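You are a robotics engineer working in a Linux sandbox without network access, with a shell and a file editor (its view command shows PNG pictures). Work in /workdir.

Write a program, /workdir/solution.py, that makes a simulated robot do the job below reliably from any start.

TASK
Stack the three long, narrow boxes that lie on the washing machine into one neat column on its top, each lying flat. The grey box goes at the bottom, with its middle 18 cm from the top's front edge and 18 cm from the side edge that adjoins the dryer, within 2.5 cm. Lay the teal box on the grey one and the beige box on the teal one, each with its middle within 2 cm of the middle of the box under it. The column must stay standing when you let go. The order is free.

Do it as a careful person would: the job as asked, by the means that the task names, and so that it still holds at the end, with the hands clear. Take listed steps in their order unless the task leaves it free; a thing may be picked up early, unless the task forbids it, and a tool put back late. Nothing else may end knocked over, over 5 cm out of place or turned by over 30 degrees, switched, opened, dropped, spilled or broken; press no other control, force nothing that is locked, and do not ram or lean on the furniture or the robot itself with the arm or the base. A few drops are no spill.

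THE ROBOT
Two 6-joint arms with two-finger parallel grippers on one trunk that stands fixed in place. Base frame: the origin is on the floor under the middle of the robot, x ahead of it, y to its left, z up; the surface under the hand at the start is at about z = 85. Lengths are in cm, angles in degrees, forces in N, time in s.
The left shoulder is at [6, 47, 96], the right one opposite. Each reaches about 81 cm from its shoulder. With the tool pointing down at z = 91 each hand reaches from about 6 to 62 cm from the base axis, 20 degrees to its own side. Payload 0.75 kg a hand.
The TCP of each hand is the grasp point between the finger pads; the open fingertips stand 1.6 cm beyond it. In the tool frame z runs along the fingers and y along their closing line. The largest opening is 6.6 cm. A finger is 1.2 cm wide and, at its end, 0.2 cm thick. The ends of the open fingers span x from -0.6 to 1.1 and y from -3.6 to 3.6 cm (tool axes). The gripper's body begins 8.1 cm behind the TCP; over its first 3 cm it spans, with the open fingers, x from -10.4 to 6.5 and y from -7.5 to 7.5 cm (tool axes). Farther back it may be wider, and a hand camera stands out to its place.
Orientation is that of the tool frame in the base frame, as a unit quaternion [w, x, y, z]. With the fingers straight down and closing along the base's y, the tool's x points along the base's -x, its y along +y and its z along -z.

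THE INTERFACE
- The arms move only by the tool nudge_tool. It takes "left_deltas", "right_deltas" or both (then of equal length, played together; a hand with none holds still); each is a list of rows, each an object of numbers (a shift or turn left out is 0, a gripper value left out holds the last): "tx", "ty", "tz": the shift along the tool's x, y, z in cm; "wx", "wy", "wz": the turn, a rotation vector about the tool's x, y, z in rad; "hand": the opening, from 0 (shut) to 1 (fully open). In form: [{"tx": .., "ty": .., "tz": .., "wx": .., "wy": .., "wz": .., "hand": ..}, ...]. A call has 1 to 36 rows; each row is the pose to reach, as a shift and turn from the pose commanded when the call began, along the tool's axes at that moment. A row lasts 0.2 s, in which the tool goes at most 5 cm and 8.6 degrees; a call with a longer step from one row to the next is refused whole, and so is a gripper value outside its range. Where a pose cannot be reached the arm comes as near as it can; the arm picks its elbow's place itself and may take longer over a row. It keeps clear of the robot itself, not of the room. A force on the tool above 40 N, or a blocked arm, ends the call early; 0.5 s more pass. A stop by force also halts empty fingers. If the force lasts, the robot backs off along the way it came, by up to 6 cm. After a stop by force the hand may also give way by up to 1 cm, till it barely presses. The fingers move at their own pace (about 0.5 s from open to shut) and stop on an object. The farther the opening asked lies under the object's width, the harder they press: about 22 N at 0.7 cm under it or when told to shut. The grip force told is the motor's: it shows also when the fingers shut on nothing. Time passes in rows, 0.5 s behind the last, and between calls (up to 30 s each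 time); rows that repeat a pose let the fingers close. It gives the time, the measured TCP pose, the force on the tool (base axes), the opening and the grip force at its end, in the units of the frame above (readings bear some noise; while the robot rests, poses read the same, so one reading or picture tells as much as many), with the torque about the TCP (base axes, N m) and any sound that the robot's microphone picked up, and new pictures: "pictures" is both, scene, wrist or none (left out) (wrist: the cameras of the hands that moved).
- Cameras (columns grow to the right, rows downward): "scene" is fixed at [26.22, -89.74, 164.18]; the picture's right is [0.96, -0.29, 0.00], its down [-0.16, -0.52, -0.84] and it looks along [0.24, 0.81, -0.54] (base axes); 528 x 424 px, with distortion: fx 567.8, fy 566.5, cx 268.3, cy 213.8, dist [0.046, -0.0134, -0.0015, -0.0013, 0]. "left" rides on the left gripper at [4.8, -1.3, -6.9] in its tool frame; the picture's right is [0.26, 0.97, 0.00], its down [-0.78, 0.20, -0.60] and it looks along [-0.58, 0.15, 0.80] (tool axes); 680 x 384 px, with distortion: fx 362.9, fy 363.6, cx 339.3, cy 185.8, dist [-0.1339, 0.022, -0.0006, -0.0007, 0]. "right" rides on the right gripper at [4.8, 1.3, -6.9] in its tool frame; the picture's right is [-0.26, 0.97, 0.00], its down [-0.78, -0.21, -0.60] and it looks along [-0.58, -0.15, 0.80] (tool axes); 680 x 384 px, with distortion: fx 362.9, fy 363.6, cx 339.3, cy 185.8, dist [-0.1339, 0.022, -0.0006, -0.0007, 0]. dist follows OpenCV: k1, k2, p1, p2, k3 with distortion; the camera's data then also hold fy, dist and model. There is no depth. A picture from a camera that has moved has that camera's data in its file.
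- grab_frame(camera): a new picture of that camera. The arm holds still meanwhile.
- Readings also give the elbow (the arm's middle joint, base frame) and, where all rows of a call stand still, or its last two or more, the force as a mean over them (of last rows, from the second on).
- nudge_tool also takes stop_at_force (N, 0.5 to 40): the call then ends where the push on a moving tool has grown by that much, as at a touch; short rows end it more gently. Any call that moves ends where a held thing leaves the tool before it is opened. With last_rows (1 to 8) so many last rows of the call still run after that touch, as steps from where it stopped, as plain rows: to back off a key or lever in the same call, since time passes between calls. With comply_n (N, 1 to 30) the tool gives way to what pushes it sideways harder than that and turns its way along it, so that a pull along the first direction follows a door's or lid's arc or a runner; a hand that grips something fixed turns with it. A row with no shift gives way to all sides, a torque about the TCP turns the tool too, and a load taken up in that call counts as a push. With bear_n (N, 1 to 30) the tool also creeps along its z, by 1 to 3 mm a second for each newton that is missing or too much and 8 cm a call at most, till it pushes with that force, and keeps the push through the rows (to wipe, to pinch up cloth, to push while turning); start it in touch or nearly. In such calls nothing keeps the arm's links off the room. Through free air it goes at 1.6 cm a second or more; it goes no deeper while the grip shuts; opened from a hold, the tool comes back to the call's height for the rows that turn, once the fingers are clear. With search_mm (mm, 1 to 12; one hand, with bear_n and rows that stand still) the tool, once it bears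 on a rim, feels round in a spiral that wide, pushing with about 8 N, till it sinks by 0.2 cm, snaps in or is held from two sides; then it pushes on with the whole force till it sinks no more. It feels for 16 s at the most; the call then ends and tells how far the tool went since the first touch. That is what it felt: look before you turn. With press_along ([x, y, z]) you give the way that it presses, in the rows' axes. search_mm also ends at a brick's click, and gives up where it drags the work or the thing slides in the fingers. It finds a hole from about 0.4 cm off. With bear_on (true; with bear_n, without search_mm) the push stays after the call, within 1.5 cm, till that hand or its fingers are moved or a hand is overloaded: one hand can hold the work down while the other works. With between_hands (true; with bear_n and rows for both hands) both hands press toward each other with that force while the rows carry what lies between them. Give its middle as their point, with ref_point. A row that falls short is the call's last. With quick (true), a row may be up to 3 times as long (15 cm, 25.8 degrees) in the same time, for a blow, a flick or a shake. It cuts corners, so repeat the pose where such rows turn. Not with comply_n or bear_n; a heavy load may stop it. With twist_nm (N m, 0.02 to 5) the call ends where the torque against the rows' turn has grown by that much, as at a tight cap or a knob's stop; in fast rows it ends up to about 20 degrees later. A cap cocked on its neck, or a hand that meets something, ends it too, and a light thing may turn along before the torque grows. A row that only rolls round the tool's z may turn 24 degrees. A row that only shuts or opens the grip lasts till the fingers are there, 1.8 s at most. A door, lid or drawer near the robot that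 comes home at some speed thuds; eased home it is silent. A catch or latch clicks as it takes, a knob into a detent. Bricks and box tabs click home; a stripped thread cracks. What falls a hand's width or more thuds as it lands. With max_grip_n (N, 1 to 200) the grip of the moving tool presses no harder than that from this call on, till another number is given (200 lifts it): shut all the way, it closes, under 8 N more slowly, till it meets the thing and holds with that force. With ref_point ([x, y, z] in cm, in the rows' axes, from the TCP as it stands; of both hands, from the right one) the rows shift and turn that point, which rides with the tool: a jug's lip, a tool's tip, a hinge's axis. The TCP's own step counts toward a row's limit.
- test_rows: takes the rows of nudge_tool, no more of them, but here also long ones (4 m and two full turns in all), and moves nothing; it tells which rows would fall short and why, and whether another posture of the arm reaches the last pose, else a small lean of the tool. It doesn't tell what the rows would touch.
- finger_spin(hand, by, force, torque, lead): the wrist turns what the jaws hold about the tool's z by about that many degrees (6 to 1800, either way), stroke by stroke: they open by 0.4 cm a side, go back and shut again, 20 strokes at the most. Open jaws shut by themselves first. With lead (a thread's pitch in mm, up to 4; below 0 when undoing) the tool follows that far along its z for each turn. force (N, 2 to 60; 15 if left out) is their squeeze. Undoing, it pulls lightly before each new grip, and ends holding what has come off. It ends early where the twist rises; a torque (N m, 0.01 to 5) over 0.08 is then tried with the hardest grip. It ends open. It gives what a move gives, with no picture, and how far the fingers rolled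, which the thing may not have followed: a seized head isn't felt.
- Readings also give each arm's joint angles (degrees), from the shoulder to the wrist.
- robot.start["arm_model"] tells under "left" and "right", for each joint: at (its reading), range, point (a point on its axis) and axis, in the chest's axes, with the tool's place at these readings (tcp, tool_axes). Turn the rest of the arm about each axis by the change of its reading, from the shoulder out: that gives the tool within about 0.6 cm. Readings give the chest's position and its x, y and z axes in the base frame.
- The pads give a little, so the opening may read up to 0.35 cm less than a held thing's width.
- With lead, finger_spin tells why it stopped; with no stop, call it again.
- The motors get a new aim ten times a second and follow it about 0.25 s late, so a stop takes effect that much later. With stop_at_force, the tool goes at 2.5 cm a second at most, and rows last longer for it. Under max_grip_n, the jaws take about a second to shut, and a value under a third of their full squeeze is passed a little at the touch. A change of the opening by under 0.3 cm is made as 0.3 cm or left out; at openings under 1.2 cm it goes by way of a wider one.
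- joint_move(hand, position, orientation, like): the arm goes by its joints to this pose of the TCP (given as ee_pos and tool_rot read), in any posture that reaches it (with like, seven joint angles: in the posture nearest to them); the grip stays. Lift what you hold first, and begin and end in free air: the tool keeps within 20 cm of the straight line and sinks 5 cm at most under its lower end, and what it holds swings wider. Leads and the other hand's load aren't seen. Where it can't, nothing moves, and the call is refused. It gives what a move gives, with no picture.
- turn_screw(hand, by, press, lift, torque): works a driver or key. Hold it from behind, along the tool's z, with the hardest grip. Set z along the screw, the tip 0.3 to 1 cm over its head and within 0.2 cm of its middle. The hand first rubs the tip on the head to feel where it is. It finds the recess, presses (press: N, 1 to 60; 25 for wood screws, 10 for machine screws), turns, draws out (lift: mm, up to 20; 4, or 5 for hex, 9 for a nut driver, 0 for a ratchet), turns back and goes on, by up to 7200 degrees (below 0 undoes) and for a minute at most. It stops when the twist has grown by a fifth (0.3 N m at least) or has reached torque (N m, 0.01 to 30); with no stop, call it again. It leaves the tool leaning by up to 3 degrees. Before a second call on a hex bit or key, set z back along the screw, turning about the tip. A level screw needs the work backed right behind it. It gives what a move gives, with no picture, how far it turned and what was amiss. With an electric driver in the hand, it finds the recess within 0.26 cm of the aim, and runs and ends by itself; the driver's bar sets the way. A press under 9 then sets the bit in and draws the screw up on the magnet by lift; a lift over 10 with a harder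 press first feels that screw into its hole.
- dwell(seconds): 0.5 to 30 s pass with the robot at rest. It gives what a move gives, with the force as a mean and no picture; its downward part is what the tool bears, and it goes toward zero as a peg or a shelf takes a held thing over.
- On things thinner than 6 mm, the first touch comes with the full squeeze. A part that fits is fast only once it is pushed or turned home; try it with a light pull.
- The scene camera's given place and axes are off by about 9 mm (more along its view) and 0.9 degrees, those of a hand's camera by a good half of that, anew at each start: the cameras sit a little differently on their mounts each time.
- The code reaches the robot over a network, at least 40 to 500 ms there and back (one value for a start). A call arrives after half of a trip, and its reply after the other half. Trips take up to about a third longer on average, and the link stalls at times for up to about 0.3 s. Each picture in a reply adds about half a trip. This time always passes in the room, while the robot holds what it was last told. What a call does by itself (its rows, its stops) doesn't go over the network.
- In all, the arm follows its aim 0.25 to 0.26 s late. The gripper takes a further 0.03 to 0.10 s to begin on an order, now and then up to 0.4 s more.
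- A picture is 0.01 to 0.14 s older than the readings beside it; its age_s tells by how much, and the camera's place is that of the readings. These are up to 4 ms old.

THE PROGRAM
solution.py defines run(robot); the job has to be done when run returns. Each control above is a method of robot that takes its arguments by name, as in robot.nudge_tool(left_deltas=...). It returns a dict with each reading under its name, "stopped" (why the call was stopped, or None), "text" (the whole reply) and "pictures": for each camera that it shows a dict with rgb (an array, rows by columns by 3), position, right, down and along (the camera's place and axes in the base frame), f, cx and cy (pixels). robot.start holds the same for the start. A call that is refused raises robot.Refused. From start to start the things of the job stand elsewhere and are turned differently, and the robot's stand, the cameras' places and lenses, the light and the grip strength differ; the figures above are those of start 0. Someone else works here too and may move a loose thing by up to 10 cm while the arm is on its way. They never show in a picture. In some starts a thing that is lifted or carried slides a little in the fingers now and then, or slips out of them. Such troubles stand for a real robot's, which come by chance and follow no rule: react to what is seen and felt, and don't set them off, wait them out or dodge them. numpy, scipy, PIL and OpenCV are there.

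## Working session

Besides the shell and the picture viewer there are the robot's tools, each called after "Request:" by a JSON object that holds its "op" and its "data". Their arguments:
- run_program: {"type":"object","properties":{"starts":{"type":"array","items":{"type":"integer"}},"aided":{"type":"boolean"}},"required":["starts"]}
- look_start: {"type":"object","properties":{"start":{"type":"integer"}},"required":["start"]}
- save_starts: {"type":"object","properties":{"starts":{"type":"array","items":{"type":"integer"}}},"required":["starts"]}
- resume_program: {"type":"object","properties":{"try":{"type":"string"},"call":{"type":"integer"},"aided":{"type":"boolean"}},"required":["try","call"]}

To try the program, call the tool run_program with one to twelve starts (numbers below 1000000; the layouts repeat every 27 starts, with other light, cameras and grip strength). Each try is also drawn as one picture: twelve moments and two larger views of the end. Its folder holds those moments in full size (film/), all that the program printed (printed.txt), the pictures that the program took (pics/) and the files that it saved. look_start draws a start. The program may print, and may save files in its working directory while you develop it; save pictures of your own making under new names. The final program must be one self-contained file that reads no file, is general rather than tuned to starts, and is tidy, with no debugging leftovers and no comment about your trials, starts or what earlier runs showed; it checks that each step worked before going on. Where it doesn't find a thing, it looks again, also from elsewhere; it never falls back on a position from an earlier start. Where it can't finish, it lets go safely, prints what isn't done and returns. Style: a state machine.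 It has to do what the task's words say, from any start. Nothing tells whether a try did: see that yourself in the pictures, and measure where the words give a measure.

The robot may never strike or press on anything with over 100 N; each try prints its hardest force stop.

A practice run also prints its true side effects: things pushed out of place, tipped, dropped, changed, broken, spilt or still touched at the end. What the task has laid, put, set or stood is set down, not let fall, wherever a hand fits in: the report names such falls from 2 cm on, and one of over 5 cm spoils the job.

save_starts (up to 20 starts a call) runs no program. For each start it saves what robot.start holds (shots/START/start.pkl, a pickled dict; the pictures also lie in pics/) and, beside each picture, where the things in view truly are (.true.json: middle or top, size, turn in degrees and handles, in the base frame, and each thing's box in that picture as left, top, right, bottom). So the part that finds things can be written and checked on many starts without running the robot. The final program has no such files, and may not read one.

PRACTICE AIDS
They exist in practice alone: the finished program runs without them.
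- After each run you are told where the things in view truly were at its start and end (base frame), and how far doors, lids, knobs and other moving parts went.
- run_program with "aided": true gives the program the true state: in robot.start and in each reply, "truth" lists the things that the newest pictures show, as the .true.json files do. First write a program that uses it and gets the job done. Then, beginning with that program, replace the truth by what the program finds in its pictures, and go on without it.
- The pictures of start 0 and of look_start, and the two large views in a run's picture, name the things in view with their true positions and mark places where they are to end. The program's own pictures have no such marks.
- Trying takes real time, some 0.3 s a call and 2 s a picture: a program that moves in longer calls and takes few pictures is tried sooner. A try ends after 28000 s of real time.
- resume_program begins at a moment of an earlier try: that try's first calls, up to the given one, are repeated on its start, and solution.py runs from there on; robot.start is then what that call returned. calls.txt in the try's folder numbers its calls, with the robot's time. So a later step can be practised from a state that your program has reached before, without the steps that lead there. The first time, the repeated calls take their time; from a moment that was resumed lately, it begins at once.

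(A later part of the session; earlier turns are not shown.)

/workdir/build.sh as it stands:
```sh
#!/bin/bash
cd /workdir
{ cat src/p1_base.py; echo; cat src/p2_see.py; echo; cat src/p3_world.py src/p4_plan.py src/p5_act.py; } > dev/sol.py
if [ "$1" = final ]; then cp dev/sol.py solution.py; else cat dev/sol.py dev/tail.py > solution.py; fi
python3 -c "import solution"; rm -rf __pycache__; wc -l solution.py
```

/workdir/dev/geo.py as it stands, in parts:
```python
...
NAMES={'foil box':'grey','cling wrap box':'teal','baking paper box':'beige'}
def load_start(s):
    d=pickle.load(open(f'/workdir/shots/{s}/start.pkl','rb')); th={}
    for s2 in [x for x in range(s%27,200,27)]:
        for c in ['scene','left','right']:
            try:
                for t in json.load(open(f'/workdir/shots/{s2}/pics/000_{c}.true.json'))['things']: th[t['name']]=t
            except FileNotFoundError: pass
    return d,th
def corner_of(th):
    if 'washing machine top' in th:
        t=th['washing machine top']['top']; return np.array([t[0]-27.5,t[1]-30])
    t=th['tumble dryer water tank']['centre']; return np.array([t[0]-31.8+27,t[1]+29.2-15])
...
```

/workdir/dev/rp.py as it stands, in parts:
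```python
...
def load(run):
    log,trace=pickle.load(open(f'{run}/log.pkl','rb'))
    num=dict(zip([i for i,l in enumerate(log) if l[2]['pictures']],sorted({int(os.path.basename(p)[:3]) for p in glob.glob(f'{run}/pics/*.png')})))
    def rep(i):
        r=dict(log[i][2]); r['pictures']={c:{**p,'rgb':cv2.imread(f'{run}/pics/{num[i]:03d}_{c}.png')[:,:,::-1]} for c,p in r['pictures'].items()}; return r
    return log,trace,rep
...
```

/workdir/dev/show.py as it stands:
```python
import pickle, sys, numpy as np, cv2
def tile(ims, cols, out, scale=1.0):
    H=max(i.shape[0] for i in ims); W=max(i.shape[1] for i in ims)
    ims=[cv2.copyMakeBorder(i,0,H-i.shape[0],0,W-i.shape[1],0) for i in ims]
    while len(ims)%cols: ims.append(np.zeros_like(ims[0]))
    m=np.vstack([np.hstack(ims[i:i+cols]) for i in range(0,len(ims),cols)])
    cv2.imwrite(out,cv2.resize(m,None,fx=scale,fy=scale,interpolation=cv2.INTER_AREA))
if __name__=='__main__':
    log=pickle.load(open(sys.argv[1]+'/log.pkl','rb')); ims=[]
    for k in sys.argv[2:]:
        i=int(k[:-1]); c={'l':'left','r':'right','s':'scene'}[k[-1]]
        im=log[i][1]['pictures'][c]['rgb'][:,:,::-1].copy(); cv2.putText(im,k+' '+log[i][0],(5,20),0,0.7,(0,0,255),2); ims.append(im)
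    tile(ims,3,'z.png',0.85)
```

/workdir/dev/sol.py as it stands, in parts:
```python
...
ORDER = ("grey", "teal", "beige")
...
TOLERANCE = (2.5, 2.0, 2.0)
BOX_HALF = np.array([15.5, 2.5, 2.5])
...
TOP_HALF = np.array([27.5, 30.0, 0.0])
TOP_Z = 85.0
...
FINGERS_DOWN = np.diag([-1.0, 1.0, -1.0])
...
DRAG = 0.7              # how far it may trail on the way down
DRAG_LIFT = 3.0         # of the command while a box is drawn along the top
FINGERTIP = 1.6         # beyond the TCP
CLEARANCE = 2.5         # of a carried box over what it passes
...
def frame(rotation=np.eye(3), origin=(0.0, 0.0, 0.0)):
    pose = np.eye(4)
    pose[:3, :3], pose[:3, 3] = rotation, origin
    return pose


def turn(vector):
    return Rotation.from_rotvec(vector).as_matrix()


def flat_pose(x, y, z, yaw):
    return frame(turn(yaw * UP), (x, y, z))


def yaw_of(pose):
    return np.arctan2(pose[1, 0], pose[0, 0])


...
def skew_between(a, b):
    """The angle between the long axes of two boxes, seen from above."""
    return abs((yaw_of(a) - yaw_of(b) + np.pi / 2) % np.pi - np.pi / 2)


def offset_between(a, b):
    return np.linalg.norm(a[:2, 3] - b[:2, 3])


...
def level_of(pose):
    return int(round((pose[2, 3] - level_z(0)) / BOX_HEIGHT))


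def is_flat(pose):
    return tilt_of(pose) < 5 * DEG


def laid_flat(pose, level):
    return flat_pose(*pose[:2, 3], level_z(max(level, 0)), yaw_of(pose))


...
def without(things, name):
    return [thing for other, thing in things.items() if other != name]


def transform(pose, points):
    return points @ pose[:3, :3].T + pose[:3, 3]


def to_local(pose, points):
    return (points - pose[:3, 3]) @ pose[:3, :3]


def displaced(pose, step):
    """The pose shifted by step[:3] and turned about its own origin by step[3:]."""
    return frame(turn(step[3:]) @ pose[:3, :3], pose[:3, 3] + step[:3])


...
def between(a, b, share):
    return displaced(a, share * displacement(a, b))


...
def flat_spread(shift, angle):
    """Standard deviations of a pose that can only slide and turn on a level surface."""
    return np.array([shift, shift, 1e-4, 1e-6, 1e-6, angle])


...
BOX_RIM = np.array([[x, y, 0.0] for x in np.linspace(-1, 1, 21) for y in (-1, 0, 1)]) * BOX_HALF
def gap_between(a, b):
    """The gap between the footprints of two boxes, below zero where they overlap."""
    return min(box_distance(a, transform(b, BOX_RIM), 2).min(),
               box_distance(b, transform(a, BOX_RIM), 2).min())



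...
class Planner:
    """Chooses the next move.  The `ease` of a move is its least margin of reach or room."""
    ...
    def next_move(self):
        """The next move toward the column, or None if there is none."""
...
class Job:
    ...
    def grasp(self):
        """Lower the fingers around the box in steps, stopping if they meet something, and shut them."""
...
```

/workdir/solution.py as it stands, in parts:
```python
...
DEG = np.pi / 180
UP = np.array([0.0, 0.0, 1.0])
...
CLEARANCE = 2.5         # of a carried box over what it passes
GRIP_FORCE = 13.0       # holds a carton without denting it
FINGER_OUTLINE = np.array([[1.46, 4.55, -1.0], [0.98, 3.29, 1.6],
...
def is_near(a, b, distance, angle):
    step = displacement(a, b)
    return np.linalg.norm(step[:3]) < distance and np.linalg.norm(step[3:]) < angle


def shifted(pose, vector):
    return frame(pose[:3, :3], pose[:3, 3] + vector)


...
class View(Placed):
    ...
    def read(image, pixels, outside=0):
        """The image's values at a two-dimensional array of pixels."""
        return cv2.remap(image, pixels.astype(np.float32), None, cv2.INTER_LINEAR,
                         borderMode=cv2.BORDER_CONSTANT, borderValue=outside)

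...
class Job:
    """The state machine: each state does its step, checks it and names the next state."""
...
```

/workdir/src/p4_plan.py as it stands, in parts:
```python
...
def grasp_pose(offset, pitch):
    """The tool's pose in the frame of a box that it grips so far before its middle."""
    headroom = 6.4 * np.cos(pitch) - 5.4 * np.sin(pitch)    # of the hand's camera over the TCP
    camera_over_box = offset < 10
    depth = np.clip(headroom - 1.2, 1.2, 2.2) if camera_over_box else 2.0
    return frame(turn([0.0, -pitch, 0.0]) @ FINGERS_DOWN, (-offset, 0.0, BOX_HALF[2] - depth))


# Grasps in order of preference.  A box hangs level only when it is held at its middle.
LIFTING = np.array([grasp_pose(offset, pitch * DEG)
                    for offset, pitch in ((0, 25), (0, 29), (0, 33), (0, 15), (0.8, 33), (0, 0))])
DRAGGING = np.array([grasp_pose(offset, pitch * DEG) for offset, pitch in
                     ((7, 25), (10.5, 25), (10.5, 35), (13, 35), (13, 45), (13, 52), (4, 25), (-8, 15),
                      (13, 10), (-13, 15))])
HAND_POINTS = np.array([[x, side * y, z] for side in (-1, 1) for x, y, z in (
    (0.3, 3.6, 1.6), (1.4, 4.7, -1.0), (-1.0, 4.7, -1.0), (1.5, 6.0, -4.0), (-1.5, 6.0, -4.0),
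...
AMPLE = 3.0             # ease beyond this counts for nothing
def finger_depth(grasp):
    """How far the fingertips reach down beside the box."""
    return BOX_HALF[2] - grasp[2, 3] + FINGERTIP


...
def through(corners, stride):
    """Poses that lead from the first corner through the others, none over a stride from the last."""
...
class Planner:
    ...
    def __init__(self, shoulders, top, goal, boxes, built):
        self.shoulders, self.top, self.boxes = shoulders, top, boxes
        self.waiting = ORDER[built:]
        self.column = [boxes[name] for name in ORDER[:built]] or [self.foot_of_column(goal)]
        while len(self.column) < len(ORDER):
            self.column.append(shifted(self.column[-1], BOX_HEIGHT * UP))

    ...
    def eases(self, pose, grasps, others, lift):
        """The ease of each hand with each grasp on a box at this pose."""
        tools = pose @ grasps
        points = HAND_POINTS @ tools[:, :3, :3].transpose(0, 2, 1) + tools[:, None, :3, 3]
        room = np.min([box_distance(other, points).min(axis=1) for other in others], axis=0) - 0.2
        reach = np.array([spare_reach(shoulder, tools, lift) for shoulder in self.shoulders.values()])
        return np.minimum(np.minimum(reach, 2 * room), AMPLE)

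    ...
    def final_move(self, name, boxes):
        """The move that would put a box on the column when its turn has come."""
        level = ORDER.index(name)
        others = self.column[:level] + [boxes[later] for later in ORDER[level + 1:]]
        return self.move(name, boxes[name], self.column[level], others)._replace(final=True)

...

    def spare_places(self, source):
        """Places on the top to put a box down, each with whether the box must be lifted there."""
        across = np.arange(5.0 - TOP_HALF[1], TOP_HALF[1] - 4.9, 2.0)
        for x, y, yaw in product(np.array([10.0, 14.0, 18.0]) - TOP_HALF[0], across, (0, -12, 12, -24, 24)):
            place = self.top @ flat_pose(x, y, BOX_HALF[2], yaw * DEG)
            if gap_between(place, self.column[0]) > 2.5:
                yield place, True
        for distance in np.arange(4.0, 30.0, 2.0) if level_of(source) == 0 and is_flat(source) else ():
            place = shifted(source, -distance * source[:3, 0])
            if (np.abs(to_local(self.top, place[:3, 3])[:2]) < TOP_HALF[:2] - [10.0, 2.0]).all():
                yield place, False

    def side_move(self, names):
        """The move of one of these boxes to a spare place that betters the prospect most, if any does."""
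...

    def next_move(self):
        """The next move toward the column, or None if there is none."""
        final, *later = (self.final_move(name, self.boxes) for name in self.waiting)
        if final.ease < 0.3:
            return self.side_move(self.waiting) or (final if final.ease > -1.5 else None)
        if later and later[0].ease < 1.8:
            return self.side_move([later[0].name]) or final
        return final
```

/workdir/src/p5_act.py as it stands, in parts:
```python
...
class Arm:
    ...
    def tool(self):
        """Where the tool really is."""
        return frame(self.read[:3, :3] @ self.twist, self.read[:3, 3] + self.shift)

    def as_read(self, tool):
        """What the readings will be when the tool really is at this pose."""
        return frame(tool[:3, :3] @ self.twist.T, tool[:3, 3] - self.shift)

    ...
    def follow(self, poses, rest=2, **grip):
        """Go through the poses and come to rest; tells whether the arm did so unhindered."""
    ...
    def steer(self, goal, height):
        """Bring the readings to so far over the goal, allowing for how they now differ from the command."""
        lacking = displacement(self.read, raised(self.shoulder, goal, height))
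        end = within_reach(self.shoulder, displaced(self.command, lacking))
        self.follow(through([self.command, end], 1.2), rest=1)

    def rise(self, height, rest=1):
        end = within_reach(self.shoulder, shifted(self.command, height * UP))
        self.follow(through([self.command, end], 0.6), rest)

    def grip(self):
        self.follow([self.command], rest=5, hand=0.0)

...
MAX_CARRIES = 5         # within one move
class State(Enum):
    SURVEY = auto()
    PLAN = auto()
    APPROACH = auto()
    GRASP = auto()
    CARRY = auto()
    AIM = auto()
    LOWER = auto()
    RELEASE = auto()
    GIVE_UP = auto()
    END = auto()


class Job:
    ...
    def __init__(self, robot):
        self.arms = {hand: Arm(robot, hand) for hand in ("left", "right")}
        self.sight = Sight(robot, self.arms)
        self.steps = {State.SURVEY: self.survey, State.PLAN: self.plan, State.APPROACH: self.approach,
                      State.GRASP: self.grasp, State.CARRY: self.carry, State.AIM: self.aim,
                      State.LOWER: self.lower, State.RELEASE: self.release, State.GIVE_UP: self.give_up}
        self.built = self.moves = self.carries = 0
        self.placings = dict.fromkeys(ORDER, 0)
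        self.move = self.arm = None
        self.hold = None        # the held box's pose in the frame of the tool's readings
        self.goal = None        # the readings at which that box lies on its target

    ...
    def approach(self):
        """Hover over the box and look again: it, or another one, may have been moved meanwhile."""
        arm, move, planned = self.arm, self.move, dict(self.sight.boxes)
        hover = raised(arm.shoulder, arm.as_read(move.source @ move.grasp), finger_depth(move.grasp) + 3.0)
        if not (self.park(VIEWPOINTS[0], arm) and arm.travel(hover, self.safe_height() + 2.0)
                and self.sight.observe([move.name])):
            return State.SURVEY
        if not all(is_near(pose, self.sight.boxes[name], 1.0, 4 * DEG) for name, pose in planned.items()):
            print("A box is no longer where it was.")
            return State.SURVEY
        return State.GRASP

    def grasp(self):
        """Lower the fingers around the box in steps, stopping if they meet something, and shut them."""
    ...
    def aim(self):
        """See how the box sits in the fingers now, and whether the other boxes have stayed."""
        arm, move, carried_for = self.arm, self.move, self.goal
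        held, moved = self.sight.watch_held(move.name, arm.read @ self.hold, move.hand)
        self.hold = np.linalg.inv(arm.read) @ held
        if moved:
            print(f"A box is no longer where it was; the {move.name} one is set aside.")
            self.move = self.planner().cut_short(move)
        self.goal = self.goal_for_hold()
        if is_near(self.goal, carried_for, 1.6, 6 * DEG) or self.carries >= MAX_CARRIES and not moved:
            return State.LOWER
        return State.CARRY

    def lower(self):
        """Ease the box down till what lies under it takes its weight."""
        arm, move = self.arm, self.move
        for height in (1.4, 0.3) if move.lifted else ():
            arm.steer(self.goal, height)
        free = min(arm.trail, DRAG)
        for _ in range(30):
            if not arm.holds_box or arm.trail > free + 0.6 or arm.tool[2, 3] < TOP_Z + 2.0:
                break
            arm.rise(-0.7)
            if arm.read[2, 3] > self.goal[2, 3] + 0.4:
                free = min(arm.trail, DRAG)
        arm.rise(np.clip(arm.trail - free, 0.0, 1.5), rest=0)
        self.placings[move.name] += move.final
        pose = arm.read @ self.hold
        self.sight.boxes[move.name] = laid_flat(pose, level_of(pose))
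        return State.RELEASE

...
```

```bash
cd /workdir && python3 - <<'EOF'
p='src/p5_act.py'; s=open(p).read()
s=s.replace('''        if is_near(self.goal, carried_for, 1.6, 6 * DEG) or self.carries >= MAX_CARRIES and not moved:
            return State.LOWER
        return State.CARRY
''','''        over_target = is_near(shifted(self.goal, (carried_for - self.goal)[2, 3] * UP), carried_for, 1.6, 6 * DEG)
        return State.LOWER if not moved and (over_target or self.carries >= MAX_CARRIES) else State.CARRY
''')
open(p,'w').write(s)
EOF
./build.sh && sed -i 's/^GRIP_FORCE = 13.0/GRIP_FORCE = 21.0/' solution.py && grep -n "^GRIP_FORCE" solution.py
```

```text
1318 solution.py
45:GRIP_FORCE = 21.0       # holds a carton without denting it
```

Request:
{"op": "run_program", "data": {"starts": [13,20], "aided": true}}

```text
start 13: the program ran to its end; ended at 167 s after 98 calls; force stops 0; side effects: none; picture: runs/012_start13/film.png
truly, at the start (base frame, cm): foil box middle [60.1, 22.0, 87.5], turned 0.0 degrees; cling wrap box middle [57.5, -16.3, 87.5], turned 0.0 degrees; baking paper box middle [56.1, 12.8, 87.5], turned 0.0 degrees; washing machine soap drawer middle [34.7, 28.5, 77.0], slid to 0.0 (shut 0.0, open 20.0); washing machine start button middle [26.4, -15.5, 76.0], slid to -0.0 (shut 0.0, open 0.2); washing machine program dial middle [25.6, 10.5, 77.6], turned to 0.0 degrees (shut 0.0, open 315.0); tumble dryer water tank middle [31.8, -34.2, 76.8], slid to 0.0 (shut 0.0, open 20.0); detergent cup middle [75.0, 34.9, 88.5], turned -90.0 degrees
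truly, at the end (base frame, cm): foil box middle [45.0, -1.5, 87.5], turned -12.0 degrees; washing machine top top [54.5, 10.0, 85.0], turned -90.0 degrees; cling wrap box middle [44.7, -1.3, 92.5], turned -12.0 degrees; baking paper box middle [44.6, -1.4, 97.5], turned -11.0 degrees; washing machine program dial middle [25.6, 10.5, 77.6], turned to 0.0 degrees (shut 0.0, open 315.0); washing machine start button middle [26.4, -15.5, 76.0], slid to -0.0 (shut 0.0, open 0.2)
truly, parts that move: washing machine soap drawer slides from 0 (shut) to 200 (open) mm: 0 at the start, 0 to 0 on the way, 0 at the end; washing machine start button slides from 0 (shut) to 2 (open) mm: -0 at the start, -0 to -0 on the way, -0 at the end; washing machine program dial turns from 0 (shut) to 315 (open) degrees: 0 at the start, 0 to 0 on the way, 0 at the end; tumble dryer water tank slides from 0 (shut) to 200 (open) mm: 0 at the start, 0 to 0 on the way, 0 at the end; washing machine water valve turns from 0 (shut) to 90 (open) degrees: 90 at the start, 90 to 90 on the way, 90 at the end; washing machine power button slides from 0 (shut) to 2 (open) mm: -0 at the start, -0 to -0 on the way, -0 at the end; washing machine drum turns from 0 (shut) to 120 (open) degrees: 0 at the start, 0 to 0 on the way, 0 at the end; clothespin box lid turns from 0 (shut) to 100 (open) degrees: -0 at the start, -0 to -0 on the way, -0 at the end
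5 left grey -> (44.6,-2.4,L0,-16) p33 o-0.0 e2.4
A box is no longer where it was.
13 left beige drag-> (43.9,12.5,L0,1) p25 o10.5 e0.7
30 left grey -> (44.6,-2.4,L0,-12) p29 o-0.0 e1.6
53 right teal -> (44.8,-2.0,L1,-11) p33 o0.8 e2.7
75 left beige -> (44.7,-1.7,L2,-11) p33 o0.8 e2.1
The column stands: grey 0.7 cm off, teal 0.3 cm off, beige 0.3 cm off

start 20: the program ran to its end; ended at 162 s after 94 calls; force stops 0; side effects: none; picture: runs/012_start20/film.png
truly, at the start (base frame, cm): foil box middle [58.9, 33.0, 87.5], turned 0.0 degrees; washing machine top top [54.5, 20.0, 85.0], turned -90.0 degrees; cling wrap box middle [51.3, -5.2, 87.5], turned 0.0 degrees; baking paper box middle [48.5, 20.4, 87.5], turned 0.0 degrees; washing machine start button middle [26.4, -5.5, 76.0], slid to -0.0 (shut 0.0, open 0.2); tumble dryer water tank middle [31.8, -24.2, 76.8], slid to 0.0 (shut 0.0, open 20.0); washing machine program dial middle [25.6, 20.5, 77.6], turned to 0.0 degrees (shut 0.0, open 315.0)
truly, at the end (base frame, cm): foil box middle [45.1, 8.1, 87.5], turned -1.0 degrees; washing machine top top [54.5, 20.0, 85.0], turned -90.0 degrees; cling wrap box middle [45.2, 8.0, 92.5], turned -2.0 degrees; baking paper box middle [45.2, 8.0, 97.5], turned -2.0 degrees; washing machine program dial middle [25.6, 20.5, 77.6], turned to 0.0 degrees (shut 0.0, open 315.0)
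truly, parts that move: washing machine start button slides from 0 (shut) to 2 (open) mm: -0 at the start, -0 to -0 on the way, -0 at the end; tumble dryer water tank slides from 0 (shut) to 200 (open) mm: 0 at the start, 0 to 0 on the way, 0 at the end; washing machine program dial turns from 0 (shut) to 315 (open) degrees: 0 at the start, 0 to 0 on the way, 0 at the end; washing machine water valve turns from 0 (shut) to 90 (open) degrees: 90 at the start, 90 to 90 on the way, 90 at the end; washing machine power button slides from 0 (shut) to 2 (open) mm: -0 at the start, -0 to -0 on the way, -0 at the end; clothespin box lid turns from 0 (shut) to 100 (open) degrees: -0 at the start, -0 to -0 on the way, -0 at the end; tumble dryer program dial turns from 0 (shut) to 315 (open) degrees: 0 at the start, 0 to 0 on the way, 0 at the end; washing machine soap drawer slides from 0 (shut) to 200 (open) mm: 0 at the start, 0 to 0 on the way, 0 at the end
5 right teal -> (36.9,-3.3,L0,-0) p29 o-0.0 e3.0
   !! 15 stopped in row 7 (right hand): the held thing left the tool; the commanded pose is now the measured one []
The teal box has slipped out of the fingers.
20 right teal -> (36.9,-3.3,L0,-0) p25 o-0.0 e3.0
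A box is no longer where it was.
28 left grey -> (45.0,7.7,L0,-0) p25 o-0.0 e3.0
50 left teal -> (45.3,8.2,L1,-2) p33 o0.8 e2.5
72 left beige -> (45.5,8.1,L2,-2) p29 o-0.0 e3.0
The column stands: grey 0.6 cm off, teal 0.1 cm off, beige 0.2 cm off
```

```bash
cd /workdir && ./build.sh && cd dev && export OMP_NUM_THREADS=1 && python3 - <<'EOF'
from rp import *
for run in sorted(glob.glob('../runs/01[0-2]*')):
    log,tr=pickle.load(open(run+'/log.pkl','rb'))
    for k,t in enumerate(tr):
        if t['state']=='APPROACH' and tr[k+1]['state']=='SURVEY':
            a,b=tr[k-1]['truth'],tr[k+1]['truth']
            print(run[8:],t['call'],'target',t['move'][1],[(n,a[n]['centre'][:2],(np.array(b[n]['centre'])-a[n]['centre'])[:2].round(1).tolist(),b[n]['yaw']-a[n]['yaw']) for n in ORDER if np.abs(np.array(b[n]['centre'])-a[n]['centre']).max()>0.3],'gaps',[round(gap_between(*[tr[k+1]['boxes'][n] for n in p]),1) for p in (ORDER[:2],ORDER[1:],ORDER[::2])])
EOF
cat > t2.py <<'EOF'
import sys,time
from sol import *
from geo import NAMES, corner_of, load_start
SH={'left':np.array([6,47,96.]),'right':np.array([6,-47,96.])}
def goal_on(top): return top@frame(origin=(-9.5,-12,2.5))
def layout(s):
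    d,th=load_start(s); c=corner_of(th)
    return flat_pose(*(c+[27.5,30]),85,0),{NAMES[n]:flat_pose(*th[n]['centre'],th[n]['yaw']*DEG) for n in NAMES}
def built_of(top,boxes):
    for level,name in enumerate(ORDER):
        place=shifted(boxes[ORDER[level-1]],5*UP) if level else goal_on(top); p=boxes[name]
        if level_of(p)!=level or offset_between(p,place)>TOLERANCE[level]-0.5 or level and skew_between(p,place)>5*DEG: return level
    return 3
def sim(top,boxes,rng=None,sh=SH):
    boxes=dict(boxes); out=[]
    while (built:=built_of(top,boxes))<3 and len(out)<14:
        P=Planner(sh,top,goal_on(top),boxes,built); m=P.next_move()
        if m is None: out.append('STUCK'); return False,out
        pitch=np.degrees(np.arcsin(m.grasp[0,2]))
        out.append(f"{m.hand[0]}:{m.name[0]}{'' if m.lifted else '~'}{'' if m.final else '>(%.0f,%.0f)'%tuple(m.target[:2,3])}{'y%.0f'%(yaw_of(m.target)/DEG) if not m.final or built==0 else ''}[p{pitch:.0f} o{-m.grasp[0,3]:.0f} e{m.ease:.1f}]")
        boxes[m.name]=m.target if rng is None else displaced(m.target,rng.normal(size=6)*flat_spread(0.35,1*DEG))
    return built==3,out
def brief(boxes): return [(*[int(round(v)) for v in boxes[n][:2,3]],level_of(boxes[n]),int(yaw_of(boxes[n])/DEG)) for n in ORDER]
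if __name__=='__main__':
    for s in range(27):
        top,boxes=layout(s); t=time.time(); ok,out=sim(top,boxes)
        print(s,ok,len(out),min(float(o.split('e')[-1][:-1]) for o in out),end=' | ')
EOF
cat > t3.py <<'EOF'
from t2 import *
from multiprocessing import Pool
MIN=float(sys.argv[1]); REPS=int(sys.argv[2])
def one(arg):
    rep,s=arg; rng=np.random.default_rng(rep*100+s); top,boxes=layout(s)
    while True:
        name=ORDER[rng.integers(3)]; a=rng.uniform(0,7); r=rng.uniform(3,10)
        p=displaced(boxes[name],np.r_[r*np.cos(a),r*np.sin(a),0,0,0,rng.normal()*8*DEG*(rep%2)])
        inside=(np.abs(to_local(top,transform(p,BOX_RIM)))[:,:2]<TOP_HALF[:2]+1).all()
        if inside and all(gap_between(p,boxes[o])>MIN for o in ORDER if o!=name): break
    boxes[name]=p; sh={h:v+rng.normal(size=3)*0.8 for h,v in SH.items()}; ok,out=sim(top,boxes,rng,sh)
    return s,ok,goal_on(top)[:2,3].round(0),brief(boxes),[round(float(gap_between(*[boxes[n] for n in p])),1) for p in (ORDER[:2],ORDER[1:],ORDER[::2])],out
with Pool(2) as P: R=P.map(one,list(product(range(REPS),range(27))))
for r in R:
    if not r[1] or len(r[-1])>7: print(*r[:-1],'\n    ',' '.join(r[-1]))
print(sum(not r[1] for r in R),len(R),np.bincount([len(r[-1]) for r in R]))
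EOF
python3 t2.py; echo; time python3 t3.py 0.0 10
```

```text
1318 solution.py
011_start15 9 target teal [('teal', [55.8, -5.6], [3.9, 4.9], 1.0)] gaps [np.float64(29.8), np.float64(12.0), np.float64(12.8)]
011_start16 49 target beige [] gaps [np.float64(6.1), np.float64(14.8), np.float64(3.6)]
012_start13 9 target grey [('grey', [60.1, 22.0], [5.5, -3.0], 0.0)] gaps [np.float64(30.4), np.float64(24.3), np.float64(1.1)]
012_start20 24 target teal [('teal', [49.8, -6.0], [-7.6, 3.6], 0.0)] gaps [np.float64(30.6), np.float64(18.0), np.float64(7.6)]
0 True 5 2.2 | 1 True 3 1.6 | 2 True 4 3.0 | 3 True 5 2.7 | 4 True 5 3.0 | 5 True 4 2.5 | 6 True 4 3.0 | 7 True 5 2.7 | 8 True 3 1.6 | 9 True 5 3.0 | 10 True 4 1.6 | 11 True 7 1.3 | 12 True 5 2.4 | 13 True 3 1.6 | 14 True 4 2.4 | 15 True 5 1.8 | 16 True 5 2.2 | 17 True 4 2.3 | 18 True 4 1.6 | 19 True 3 2.0 | 20 True 4 3.0 | 21 True 5 1.7 | 22 True 5 2.4 | 23 True 5 2.2 | 24 True 5 3.0 | 25 True 5 2.7 | 26 True 6 2.3 | 
3 False [45.  8.] [(56, 34, 0, 0), (60, -5, 0, 0), (54, 28, 0, 0)] [33.7, 27.4, 1.3] 
     r:t~>(38,-5)y0[p25 o10 e3.0] STUCK
10 False [45. -2.] [(48, 23, 0, 0), (62, -13, 0, 0), (51, 18, 0, 0)] [31.1, 25.8, 0.3] 
     STUCK
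2 False [45.  8.] [(56, 27, 0, 0), (52, -5, 0, 0), (60, 22, 0, 0)] [27.7, 22.3, 0.4] 
     r:t>(41,-5)y0[p29 o-0 e3.0] STUCK
11 True [50.  3.] [(68, 37, 0, 10), (67, -12, 0, 0), (68, 13, 0, 0)] [40.5, 19.7, 15.8] 
     r:t~>(59,-12)y0[p25 o10 e3.0] r:t>(42,-6)y-12[p29 o-0 e3.0] l:t>(42,26)y-12[p33 o1 e1.4] l:gy-8[p29 o-0 e3.0] l:b~>(64,13)y0[p25 o10 e2.9] l:b>(50,38)y-12[p33 o1 e0.7] l:t[p33 o-0 e2.8] l:b[p33 o1 e1.5]
11 False [50.  3.] [(63, 30, 0, 0), (67, -12, 0, 0), (72, 10, 0, 0)] [36.4, 16.6, 14.8] 
     r:t~>(61,-12)y0[p25 o10 e3.0] r:t>(42,-6)y-24[p33 o1 e2.9] l:gy-16[p29 o-0 e3.0] l:b~>(68,10)y0[p35 o13 e0.4] l:b~>(63,10)y-0[p25 o10 e0.8] l:t[p33 o1 e2.7] STUCK
12 False [45.  3.] [(52, 29, 0, 0), (63, -9, 0, 0), (53, 24, 0, 0)] [33.2, 28.1, 0.1] 
     r:t~>(59,-9)y0[p25 o10 e3.0] r:t>(37,-8)y-12[p33 o1 e2.0] STUCK
19 False [45. 13.] [(58, 33, 0, 0), (49, 0, 0, 0), (59, 26, 0, 0)] [27.4, 20.9, 1.5] 
     STUCK
23 False [45.  8.] [(59, 32, 0, 0), (56, -4, 0, 0), (61, 15, 0, 0)] [31.4, 14.4, 12.0] 
     r:t>(37,-3)y0[p33 o1 e2.7] l:gy0[p33 o1 e1.2] l:t[p33 o1 e2.8] STUCK
8 False [45. -2.] [(59, 22, 0, 0), (62, -14, 0, 0), (45, 16, 0, 0)] [30.9, 25.2, 0.7] 
     STUCK
12 False [45.  3.] [(52, 29, 0, 0), (63, -9, 0, 0), (52, 23, 0, 0)] [33.2, 26.8, 1.4] 
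     r:t~>(57,-9)y0[p25 o10 e3.0] r:t>(37,-8)y-12[p33 o1 e3.0] STUCK
22 False [45.  3.] [(51, 27, 0, 0), (52, -10, 0, 0), (47, 22, 0, 0)] [32.4, 27.3, 0.1] 
     r:t>(37,-8)y-12[p25 o-0 e3.0] STUCK
18 False [45.  8.] [(54, 31, 0, 0), (58, -3, 0, 0), (65, 25, 0, 0)] [29.4, 23.7, 0.7] 
     r:t~>(38,-3)y0[p25 o10 e3.0] STUCK
11 270 [  0   3   4  27  89 126  15   5   1]
real	0m43.859s
user	1m23.795s
sys	0m0.208s
```

```bash
cd /workdir && cp -r src src_v2 && python3 - <<'EOF'
p='src/p4_plan.py'; s=open(p).read()
s=s.replace('''# Grasps in order of preference.''','''def touch_pose(offset, pitch):
    """The same for fingertips that are about to press on its upper face."""
    return frame(turn([0.0, -pitch, 0.0]) @ FINGERS_DOWN, (-offset, 0.0, BOX_HALF[2] + FINGERTIP + 0.5))


# Grasps in order of preference.''')
s=s.replace('''DRAGGING = np.array([grasp_pose(offset, pitch * DEG) for offset, pitch in
                     ((7, 25), (10.5, 25), (10.5, 35), (13, 35), (13, 45), (13, 52), (4, 25), (-8, 15),
                      (13, 10), (-13, 15))])
''','''PINCHES = ((7, 25), (10.5, 25), (10.5, 35), (13, 35), (13, 45), (13, 52), (4, 25), (-8, 15), (13, 10))
DRAGGING = np.array([grasp_pose(offset, pitch * DEG) for offset, pitch in PINCHES]
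                    + [touch_pose(offset, pitch * DEG) for offset, pitch in ((6, 20), (11, 25), (13, 35))])
''')
s=s.replace('''        self.shoulders, self.top, self.boxes = shoulders, top, boxes
''','''        self.shoulders, self.top, self.goal, self.boxes, self.built = shoulders, top, goal, boxes, built
''')
a=s.index("    def next_move(self):")
s=s[:a]+'''    def obvious_move(self):
        """The next box's move onto the column, unless it or the one after it should be shifted first."""
        final, *later = (self.final_move(name, self.boxes) for name in self.waiting)
        if final.ease < 0.3:
            return self.side_move(self.waiting) or (final if final.ease > -1.5 else None)
        if later and later[0].ease < 1.8:
            return self.side_move([later[0].name]) or final
        return final

    def ease_of_rest(self, move):
        """The least ease on the way to the whole column, if obvious moves follow this one."""
        planner, ease = self, AMPLE
        for _ in range(12):
            if move is None:
                break
            ease, built = min(ease, move.ease), planner.built + move.final
            if built == len(ORDER):
                return ease
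            planner = Planner(self.shoulders, self.top, self.goal, {**planner.boxes, move.name: move.target}, built)
            move = planner.obvious_move()
        return -np.inf

    def next_move(self):
        """The obvious move, unless that leads to a dead end and another does not; None if there is none."""
        best = self.obvious_move()
        best_ease = self.ease_of_rest(best)
        for name in reversed(self.waiting):
            if best_ease < 1.0:
                move = self.side_move([name])
                ease = self.ease_of_rest(move)
                if ease > best_ease + 0.5:
                    best, best_ease = move, ease
        return best


'''
open(p,'w').write(s)

p='src/p5_act.py'; s=open(p).read()
s=s.replace('''    GRASP = auto()
''','''    SLIDE = auto()
    GRASP = auto()
''')
s=s.replace('''State.APPROACH: self.approach,
''','''State.APPROACH: self.approach, State.SLIDE: self.slide,
''')
s=s.replace('''        return State.GRASP

    def grasp(self):''','''        return State.GRASP if finger_depth(move.grasp) > 0 else State.SLIDE

    def slide(self):
        """Draw a box that the fingers cannot get around toward the robot, with their tips pressed on it."""
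        arm, move = self.arm, self.move
        start = arm.as_read(self.sight.boxes[move.name] @ move.grasp)
        arm.follow([arm.command], hand=0.4)
        for height in (1.0, 0.0):
            arm.steer(start, height)
        arm.touch_down(start[2, 3] - 0.5, 0.9)
        way = (move.target - move.source)[:3, 3]
        arm.follow(through([arm.command, shifted(arm.command, way)], 1.0))
        arm.rise(DRAG_LIFT + arm.trail)
        self.sight.boxes[move.name] = move.target
        return State.RELEASE

    def grasp(self):''')
s=s.replace('''        free = min(arm.trail, DRAG)
        for _ in range(30):
            if not arm.holds_box or arm.trail > free + 0.6 or arm.tool[2, 3] < TOP_Z + 2.0:
                break
            arm.rise(-0.7)
            if arm.read[2, 3] > self.goal[2, 3] + 0.4:
                free = min(arm.trail, DRAG)
        arm.rise(np.clip(arm.trail - free, 0.0, 1.5), rest=0)
''','''        arm.rise(min(arm.touch_down(self.goal[2, 3], 0.6), 1.5), rest=0)
''')
s=s.replace('''    def grip(self):''','''    def touch_down(self, expected, press):
        """Sink till the hand is held up, at about the expected height; gives how far the command went on."""
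        free, opening = min(self.trail, DRAG), self.opening
        for _ in range(30):
            if self.trail > free + press or self.tool[2, 3] < TOP_Z + 2.0 or self.opening < opening - 0.7:
                break
            self.rise(-0.7)
            if self.read[2, 3] > expected + 0.4:
                free = min(self.trail, DRAG)
        return max(self.trail - free, 0.0)

    def grip(self):''')
open(p,'w').write(s)
EOF
./build.sh; cd dev; sed -i "s/{'' if m.lifted else '~'}/{'' if m.lifted else '~' if finger_depth(m.grasp)>0 else '*'}/" t2.py; export OMP_NUM_THREADS=1; python3 t2.py; echo; time python3 t3.py 0.0 10
```

```text
1367 solution.py
0 True 5 2.2 | 1 True 3 1.6 | 2 True 4 3.0 | 3 True 5 2.7 | 4 True 5 3.0 | 5 True 4 2.5 | 6 True 4 3.0 | 7 True 5 2.7 | 8 True 3 1.6 | 9 True 5 3.0 | 10 True 4 1.6 | 11 True 7 1.3 | 12 True 5 2.4 | 13 True 3 1.6 | 14 True 4 2.4 | 15 True 5 1.8 | 16 True 5 2.2 | 17 True 4 2.3 | 18 True 4 1.6 | 19 True 3 2.0 | 20 True 4 3.0 | 21 True 5 1.7 | 22 True 5 2.4 | 23 True 5 2.2 | 24 True 5 3.0 | 25 True 5 2.7 | 26 True 6 2.3 | 
10 False [45. -2.] [(48, 23, 0, 0), (62, -13, 0, 0), (51, 18, 0, 0)] [31.1, 25.8, 0.3] 
     STUCK
2 False [45.  8.] [(56, 27, 0, 0), (52, -5, 0, 0), (60, 22, 0, 0)] [27.7, 22.3, 0.4] 
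     r:t>(41,-5)y0[p29 o-0 e3.0] STUCK
11 True [50.  3.] [(68, 37, 0, 10), (67, -12, 0, 0), (68, 13, 0, 0)] [40.5, 19.7, 15.8] 
     r:t~>(59,-12)y0[p25 o10 e3.0] r:t>(42,-6)y-12[p29 o-0 e3.0] l:t>(42,26)y-12[p33 o1 e1.4] l:gy-8[p29 o-0 e3.0] l:b~>(64,13)y0[p25 o10 e2.9] l:b>(50,38)y-12[p33 o1 e0.7] l:t[p33 o-0 e2.8] l:b[p33 o1 e1.5]
12 False [45.  3.] [(52, 29, 0, 0), (63, -9, 0, 0), (53, 24, 0, 0)] [33.2, 28.1, 0.1] 
     r:t~>(59,-9)y0[p25 o10 e3.0] r:t>(37,-8)y-12[p33 o1 e2.0] STUCK
8 False [45. -2.] [(59, 22, 0, 0), (62, -14, 0, 0), (45, 16, 0, 0)] [30.9, 25.2, 0.7] 
     STUCK
22 False [45.  3.] [(51, 27, 0, 0), (52, -10, 0, 0), (47, 22, 0, 0)] [32.4, 27.3, 0.1] 
     r:t>(37,-8)y-12[p25 o-0 e3.0] STUCK
18 False [45.  8.] [(54, 31, 0, 0), (58, -3, 0, 0), (65, 25, 0, 0)] [29.4, 23.7, 0.7] 
     r:t~>(38,-3)y0[p25 o10 e3.0] STUCK
6 270 [  0   2   3  25  87 130  17   5   1]
real	1m52.494s
user	3m35.240s
sys	0m0.261s
```

```bash
cd /workdir && python3 - <<'EOF'
p='src/p4_plan.py'; s=open(p).read()
a=s.index("    def spare_places(self, source):"); b=s.index("    def obvious_move")
s=s[:a]+'''    def spare_places(self):
        """Places on the top, beside the column, to put a box down."""
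        across = np.arange(5.0 - TOP_HALF[1], TOP_HALF[1] - 4.9, 2.0)
        for x, y, yaw in product(np.array([10.0, 14.0, 18.0]) - TOP_HALF[0], across, (0, -12, 12, -24, 24)):
            place = self.top @ flat_pose(x, y, BOX_HALF[2], yaw * DEG)
            if gap_between(place, self.column[0]) > 2.5:
                yield place

    def drag_places(self, source, others):
        """Places to which a box can be drawn along the top: straight, or at a slant away from a neighbour."""
        if level_of(source) > 0 or not is_flat(source):
            return
        gap = min(2.0, *(gap_between(source, other) for other in others))
        for distance, aside in product(np.arange(4.0, 30.0, 2.0), (0.0, -4.0, 4.0) if gap < 2.0 else (0.0,)):
            place = source @ frame(origin=(-distance, aside, 0.0))
            on_top = (np.abs(to_local(self.top, place[:3, 3])[:2]) < TOP_HALF[:2] - [10.0, 2.0]).all()
            if on_top and all(gap_between(between(source, place, 0.4), other) > gap - 0.8 for other in others):
                yield place

    def side_move(self, names):
        """The move of one of these boxes to another place that betters the prospect most, if any does."""
        least = self.prospect(self.boxes) + 1.2
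        best, best_merit = None, -np.inf
        for name in names:
            source, others = self.boxes[name], without(self.boxes, name)
            moves = [self.move(name, source, place, others) for place in self.spare_places()]
            moves += [self.move(name, source, place, others, False) for place in self.drag_places(source, others)]
            for move in moves:
                if move.ease < 0:
                    continue
                place = move.target
                prospect = self.prospect({**self.boxes, name: place})
                room = min(7.0, *(gap_between(place, other) for other in others + self.column[:1]))
                merit = (prospect + 3.0 * np.sqrt(min(move.ease, 2.0)) + 0.2 * room - 0.5 * (not move.lifted)
                         - 0.02 * offset_between(source, place) - skew_between(place, self.column[0]))
                if prospect >= least and merit > best_merit:
                    best, best_merit = move, merit
        return best

    def cut_short(self, move):
        """The move changed so that it ends at the nearest free place on the top."""
        hand, others = list(self.shoulders).index(move.hand), without(self.boxes, move.name)

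        def merit(place):
            ease = self.eases(place, move.grasp[None], others, CLEARANCE)[hand, 0]
            room = min(gap_between(place, other) for other in others) - 2.0
            return min(ease, room, 1.5) - 0.01 * offset_between(place, move.target)

        return move._replace(target=max((laid_flat(move.source, 0), *self.spare_places()), key=merit), final=False)

'''+s[b:]
open(p,'w').write(s)
EOF
./build.sh; cd dev; export OMP_NUM_THREADS=1; time python3 t3.py 0.0 24
```

```text
1375 solution.py
11 True [50.  3.] [(68, 37, 0, 10), (67, -12, 0, 0), (68, 13, 0, 0)] [40.5, 19.7, 15.8] 
     r:t~>(59,-12)y0[p25 o10 e3.0] r:t>(42,-6)y-12[p29 o-0 e3.0] l:t>(42,26)y-12[p33 o1 e1.4] l:gy-8[p29 o-0 e3.0] l:b~>(64,13)y0[p25 o10 e2.9] l:b>(50,38)y-12[p33 o1 e0.7] l:t[p33 o-0 e2.8] l:b[p33 o1 e1.5]
17 False [45.  3.] [(51, 26, 0, 0), (64, -6, 0, -10), (56, 18, 0, 0)] [24.5, 15.7, 3.8] 
     l:gy0[p33 o-0 e0.5] STUCK
11 True [50.  3.] [(68, 34, 0, 3), (67, -12, 0, 0), (68, 13, 0, 0)] [39.6, 19.7, 14.9] 
     r:t~>(59,-12)y0[p25 o10 e3.0] r:t>(42,-6)y-12[p33 o-0 e3.0] l:t>(42,22)y0[p33 o1 e1.8] l:gy-8[p29 o-0 e3.0] l:b~>(64,13)y0[p25 o10 e2.1] l:b>(50,36)y-12[p33 o1 e0.6] l:t[p33 o-0 e2.9] l:b[p33 o1 e1.7]
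11 True [50.  3.] [(69, 32, 0, 0), (67, -12, 0, 0), (68, 13, 0, 0)] [39.2, 19.7, 14.5] 
     r:t~>(59,-12)y0[p25 o10 e3.0] r:t>(42,-8)y-12[p33 o-0 e3.0] l:t>(42,22)y0[p33 o1 e1.3] l:gy0[p29 o-0 e3.0] l:b*>(54,13)y0[p25 o11 e3.0] l:b>(50,34)y0[p33 o-0 e2.3] l:t[p33 o-0 e3.0] l:b[p33 o1 e2.6]
1 648 [  0   0   1  67 205 312  49  11   3]
real	4m4.855s
user	7m51.362s
sys	0m0.727s
```

```bash
cd /workdir && python3 - <<'EOF'
p='src/p4_plan.py'; s=open(p).read()
s=s.replace("(0.0, -4.0, 4.0) if gap < 2.0 else (0.0,)):","(0.0, -4.0, 4.0)):")
s=s.replace('''                merit = (prospect + 3.0 * np.sqrt(min(move.ease, 2.0)) + 0.2 * room - 0.5 * (not move.lifted)
                         - 0.02 * offset_between(source, place) - skew_between(place, self.column[0]))
''','''                trouble = 0.0 if move.lifted else 0.5 + 0.5 * abs(to_local(source, place[:3, 3])[1])
                merit = (prospect + 3.0 * np.sqrt(min(move.ease, 2.0)) + 0.2 * room - trouble
                         - 0.02 * offset_between(source, place) - skew_between(place, self.column[0]))
''')
open(p,'w').write(s)
EOF
./build.sh; cat >> solution.py <<'EOF'

# ---- experiment: slide boxes with the fingertips
_plan = Job.plan
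def _exp(self):
    k = self.moves
    todo = [('grey', (-8, 4, 0), 'left'), ('teal', (-10, 0, 0), 'right'), ('beige', (-6, -4, 0), 'left'), ('grey', (-4, -4, 0), 'left')]
    if k >= len(todo): return State.END
    self.moves += 1
    name, way, hand = todo[k]; src = self.sight.boxes[name]; P = self.planner()
    global DRAGGING
    DRAGGING = DRAGGING[-3:]
    self.move = P.move(name, src, src @ frame(origin=way), without(self.sight.boxes, name), False)
    self.arm, self.carries = self.arms[self.move.hand], 0
    return State.APPROACH
Job.plan = _exp
EOF
```

```text
1376 solution.py
```

Request:
{"op": "run_program", "data": {"starts": [21,22], "aided": true}}

```text
start 21: the program ran to its end; ended at 104 s after 61 calls; force stops 0; side effects: none; picture: runs/013_start21/film.png
truly, at the start (base frame, cm): foil box middle [52.4, 34.9, 87.5], turned 0.0 degrees; washing machine top top [54.5, 20.0, 85.0], turned -90.0 degrees; cling wrap box middle [54.3, -3.5, 87.5], turned 0.0 degrees; baking paper box middle [49.1, 17.1, 87.5], turned 0.0 degrees; tumble dryer water tank middle [31.8, -24.2, 76.8], slid to 0.0 (shut 0.0, open 20.0); washing machine program dial middle [25.6, 20.5, 77.6], turned to 0.0 degrees (shut 0.0, open 315.0)
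truly, at the end (base frame, cm): foil box middle [40.2, 35.2, 87.5], turned 0.0 degrees; washing machine top top [54.5, 20.0, 85.0], turned -90.0 degrees; cling wrap box middle [62.7, -1.8, 87.5], turned 0.0 degrees; baking paper box middle [43.4, 13.6, 87.5], turned 0.0 degrees; washing machine program dial middle [25.6, 20.5, 77.6], turned to 0.0 degrees (shut 0.0, open 315.0); tumble dryer water tank middle [31.8, -24.2, 76.8], slid to 0.0 (shut 0.0, open 20.0)
truly, parts that move: tumble dryer water tank slides from 0 (shut) to 200 (open) mm: 0 at the start, 0 to 0 on the way, 0 at the end; washing machine program dial turns from 0 (shut) to 315 (open) degrees: 0 at the start, 0 to 0 on the way, 0 at the end; washing machine soap drawer slides from 0 (shut) to 200 (open) mm: 0 at the start, 0 to 0 on the way, 0 at the end; washing machine power button slides from 0 (shut) to 2 (open) mm: -0 at the start, -0 to -0 on the way, -0 at the end; washing machine start button slides from 0 (shut) to 2 (open) mm: -0 at the start, -0 to -0 on the way, -0 at the end; washing machine water valve turns from 0 (shut) to 90 (open) degrees: 90 at the start, 90 to 90 on the way, 90 at the end; tumble dryer program dial turns from 0 (shut) to 315 (open) degrees: 0 at the start, 0 to 0 on the way, 0 at the end
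5 left grey drag-> (44.6,38.5,L0,0) p20 o6.0 e3.0
21 right teal drag-> (44.6,-4.1,L0,-0) p25 o11.0 e3.0
A box is no longer where it was.
29 left beige drag-> (43.3,12.6,L0,0) p20 o6.0 e3.0
45 left grey drag-> (40.6,34.4,L0,0) p20 o6.0 e3.0

start 22: the program ran to its end; ended at 101 s after 61 calls; force stops 0; side effects: none; picture: runs/013_start22/film.png
truly, at the start (base frame, cm): foil box middle [51.2, 27.2, 87.5], turned 0.0 degrees; cling wrap box middle [52.3, -10.2, 87.5], turned 0.0 degrees; baking paper box middle [51.1, 14.0, 87.5], turned 0.0 degrees; washing machine start button middle [26.4, -10.5, 76.0], slid to -0.0 (shut 0.0, open 0.2); washing machine program dial middle [25.6, 15.5, 77.6], turned to 0.0 degrees (shut 0.0, open 315.0); tumble dryer water tank middle [31.8, -29.2, 76.8], slid to 0.0 (shut 0.0, open 20.0); washing machine soap drawer middle [34.7, 33.6, 77.0], slid to 0.0 (shut 0.0, open 20.0)
truly, at the end (base frame, cm): foil box middle [39.3, 27.9, 87.5], turned 0.0 degrees; washing machine top top [54.5, 15.0, 85.0], turned -90.0 degrees; cling wrap box middle [59.9, -11.6, 87.5], turned 0.0 degrees; baking paper box middle [45.6, 10.6, 87.5], turned 1.0 degrees; washing machine program dial middle [25.6, 15.5, 77.6], turned to 0.0 degrees (shut 0.0, open 315.0)
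truly, parts that move: washing machine start button slides from 0 (shut) to 2 (open) mm: -0 at the start, -0 to -0 on the way, -0 at the end; washing machine program dial turns from 0 (shut) to 315 (open) degrees: 0 at the start, 0 to 0 on the way, 0 at the end; tumble dryer water tank slides from 0 (shut) to 200 (open) mm: 0 at the start, 0 to 0 on the way, 0 at the end; washing machine soap drawer slides from 0 (shut) to 200 (open) mm: 0 at the start, 0 to 0 on the way, 0 at the end; washing machine power button slides from 0 (shut) to 2 (open) mm: -0 at the start, -0 to -0 on the way, -0 at the end; washing machine water valve turns from 0 (shut) to 90 (open) degrees: 90 at the start, 90 to 90 on the way, 90 at the end
5 left grey drag-> (43.8,31.2,L0,-1) p20 o6.0 e3.0
21 right teal drag-> (42.7,-10.4,L0,-0) p20 o6.0 e3.0
A box is no longer where it was.
29 left beige drag-> (45.6,9.9,L0,-0) p20 o6.0 e3.0
45 left grey drag-> (39.8,27.5,L0,-1) p20 o6.0 e3.0
```

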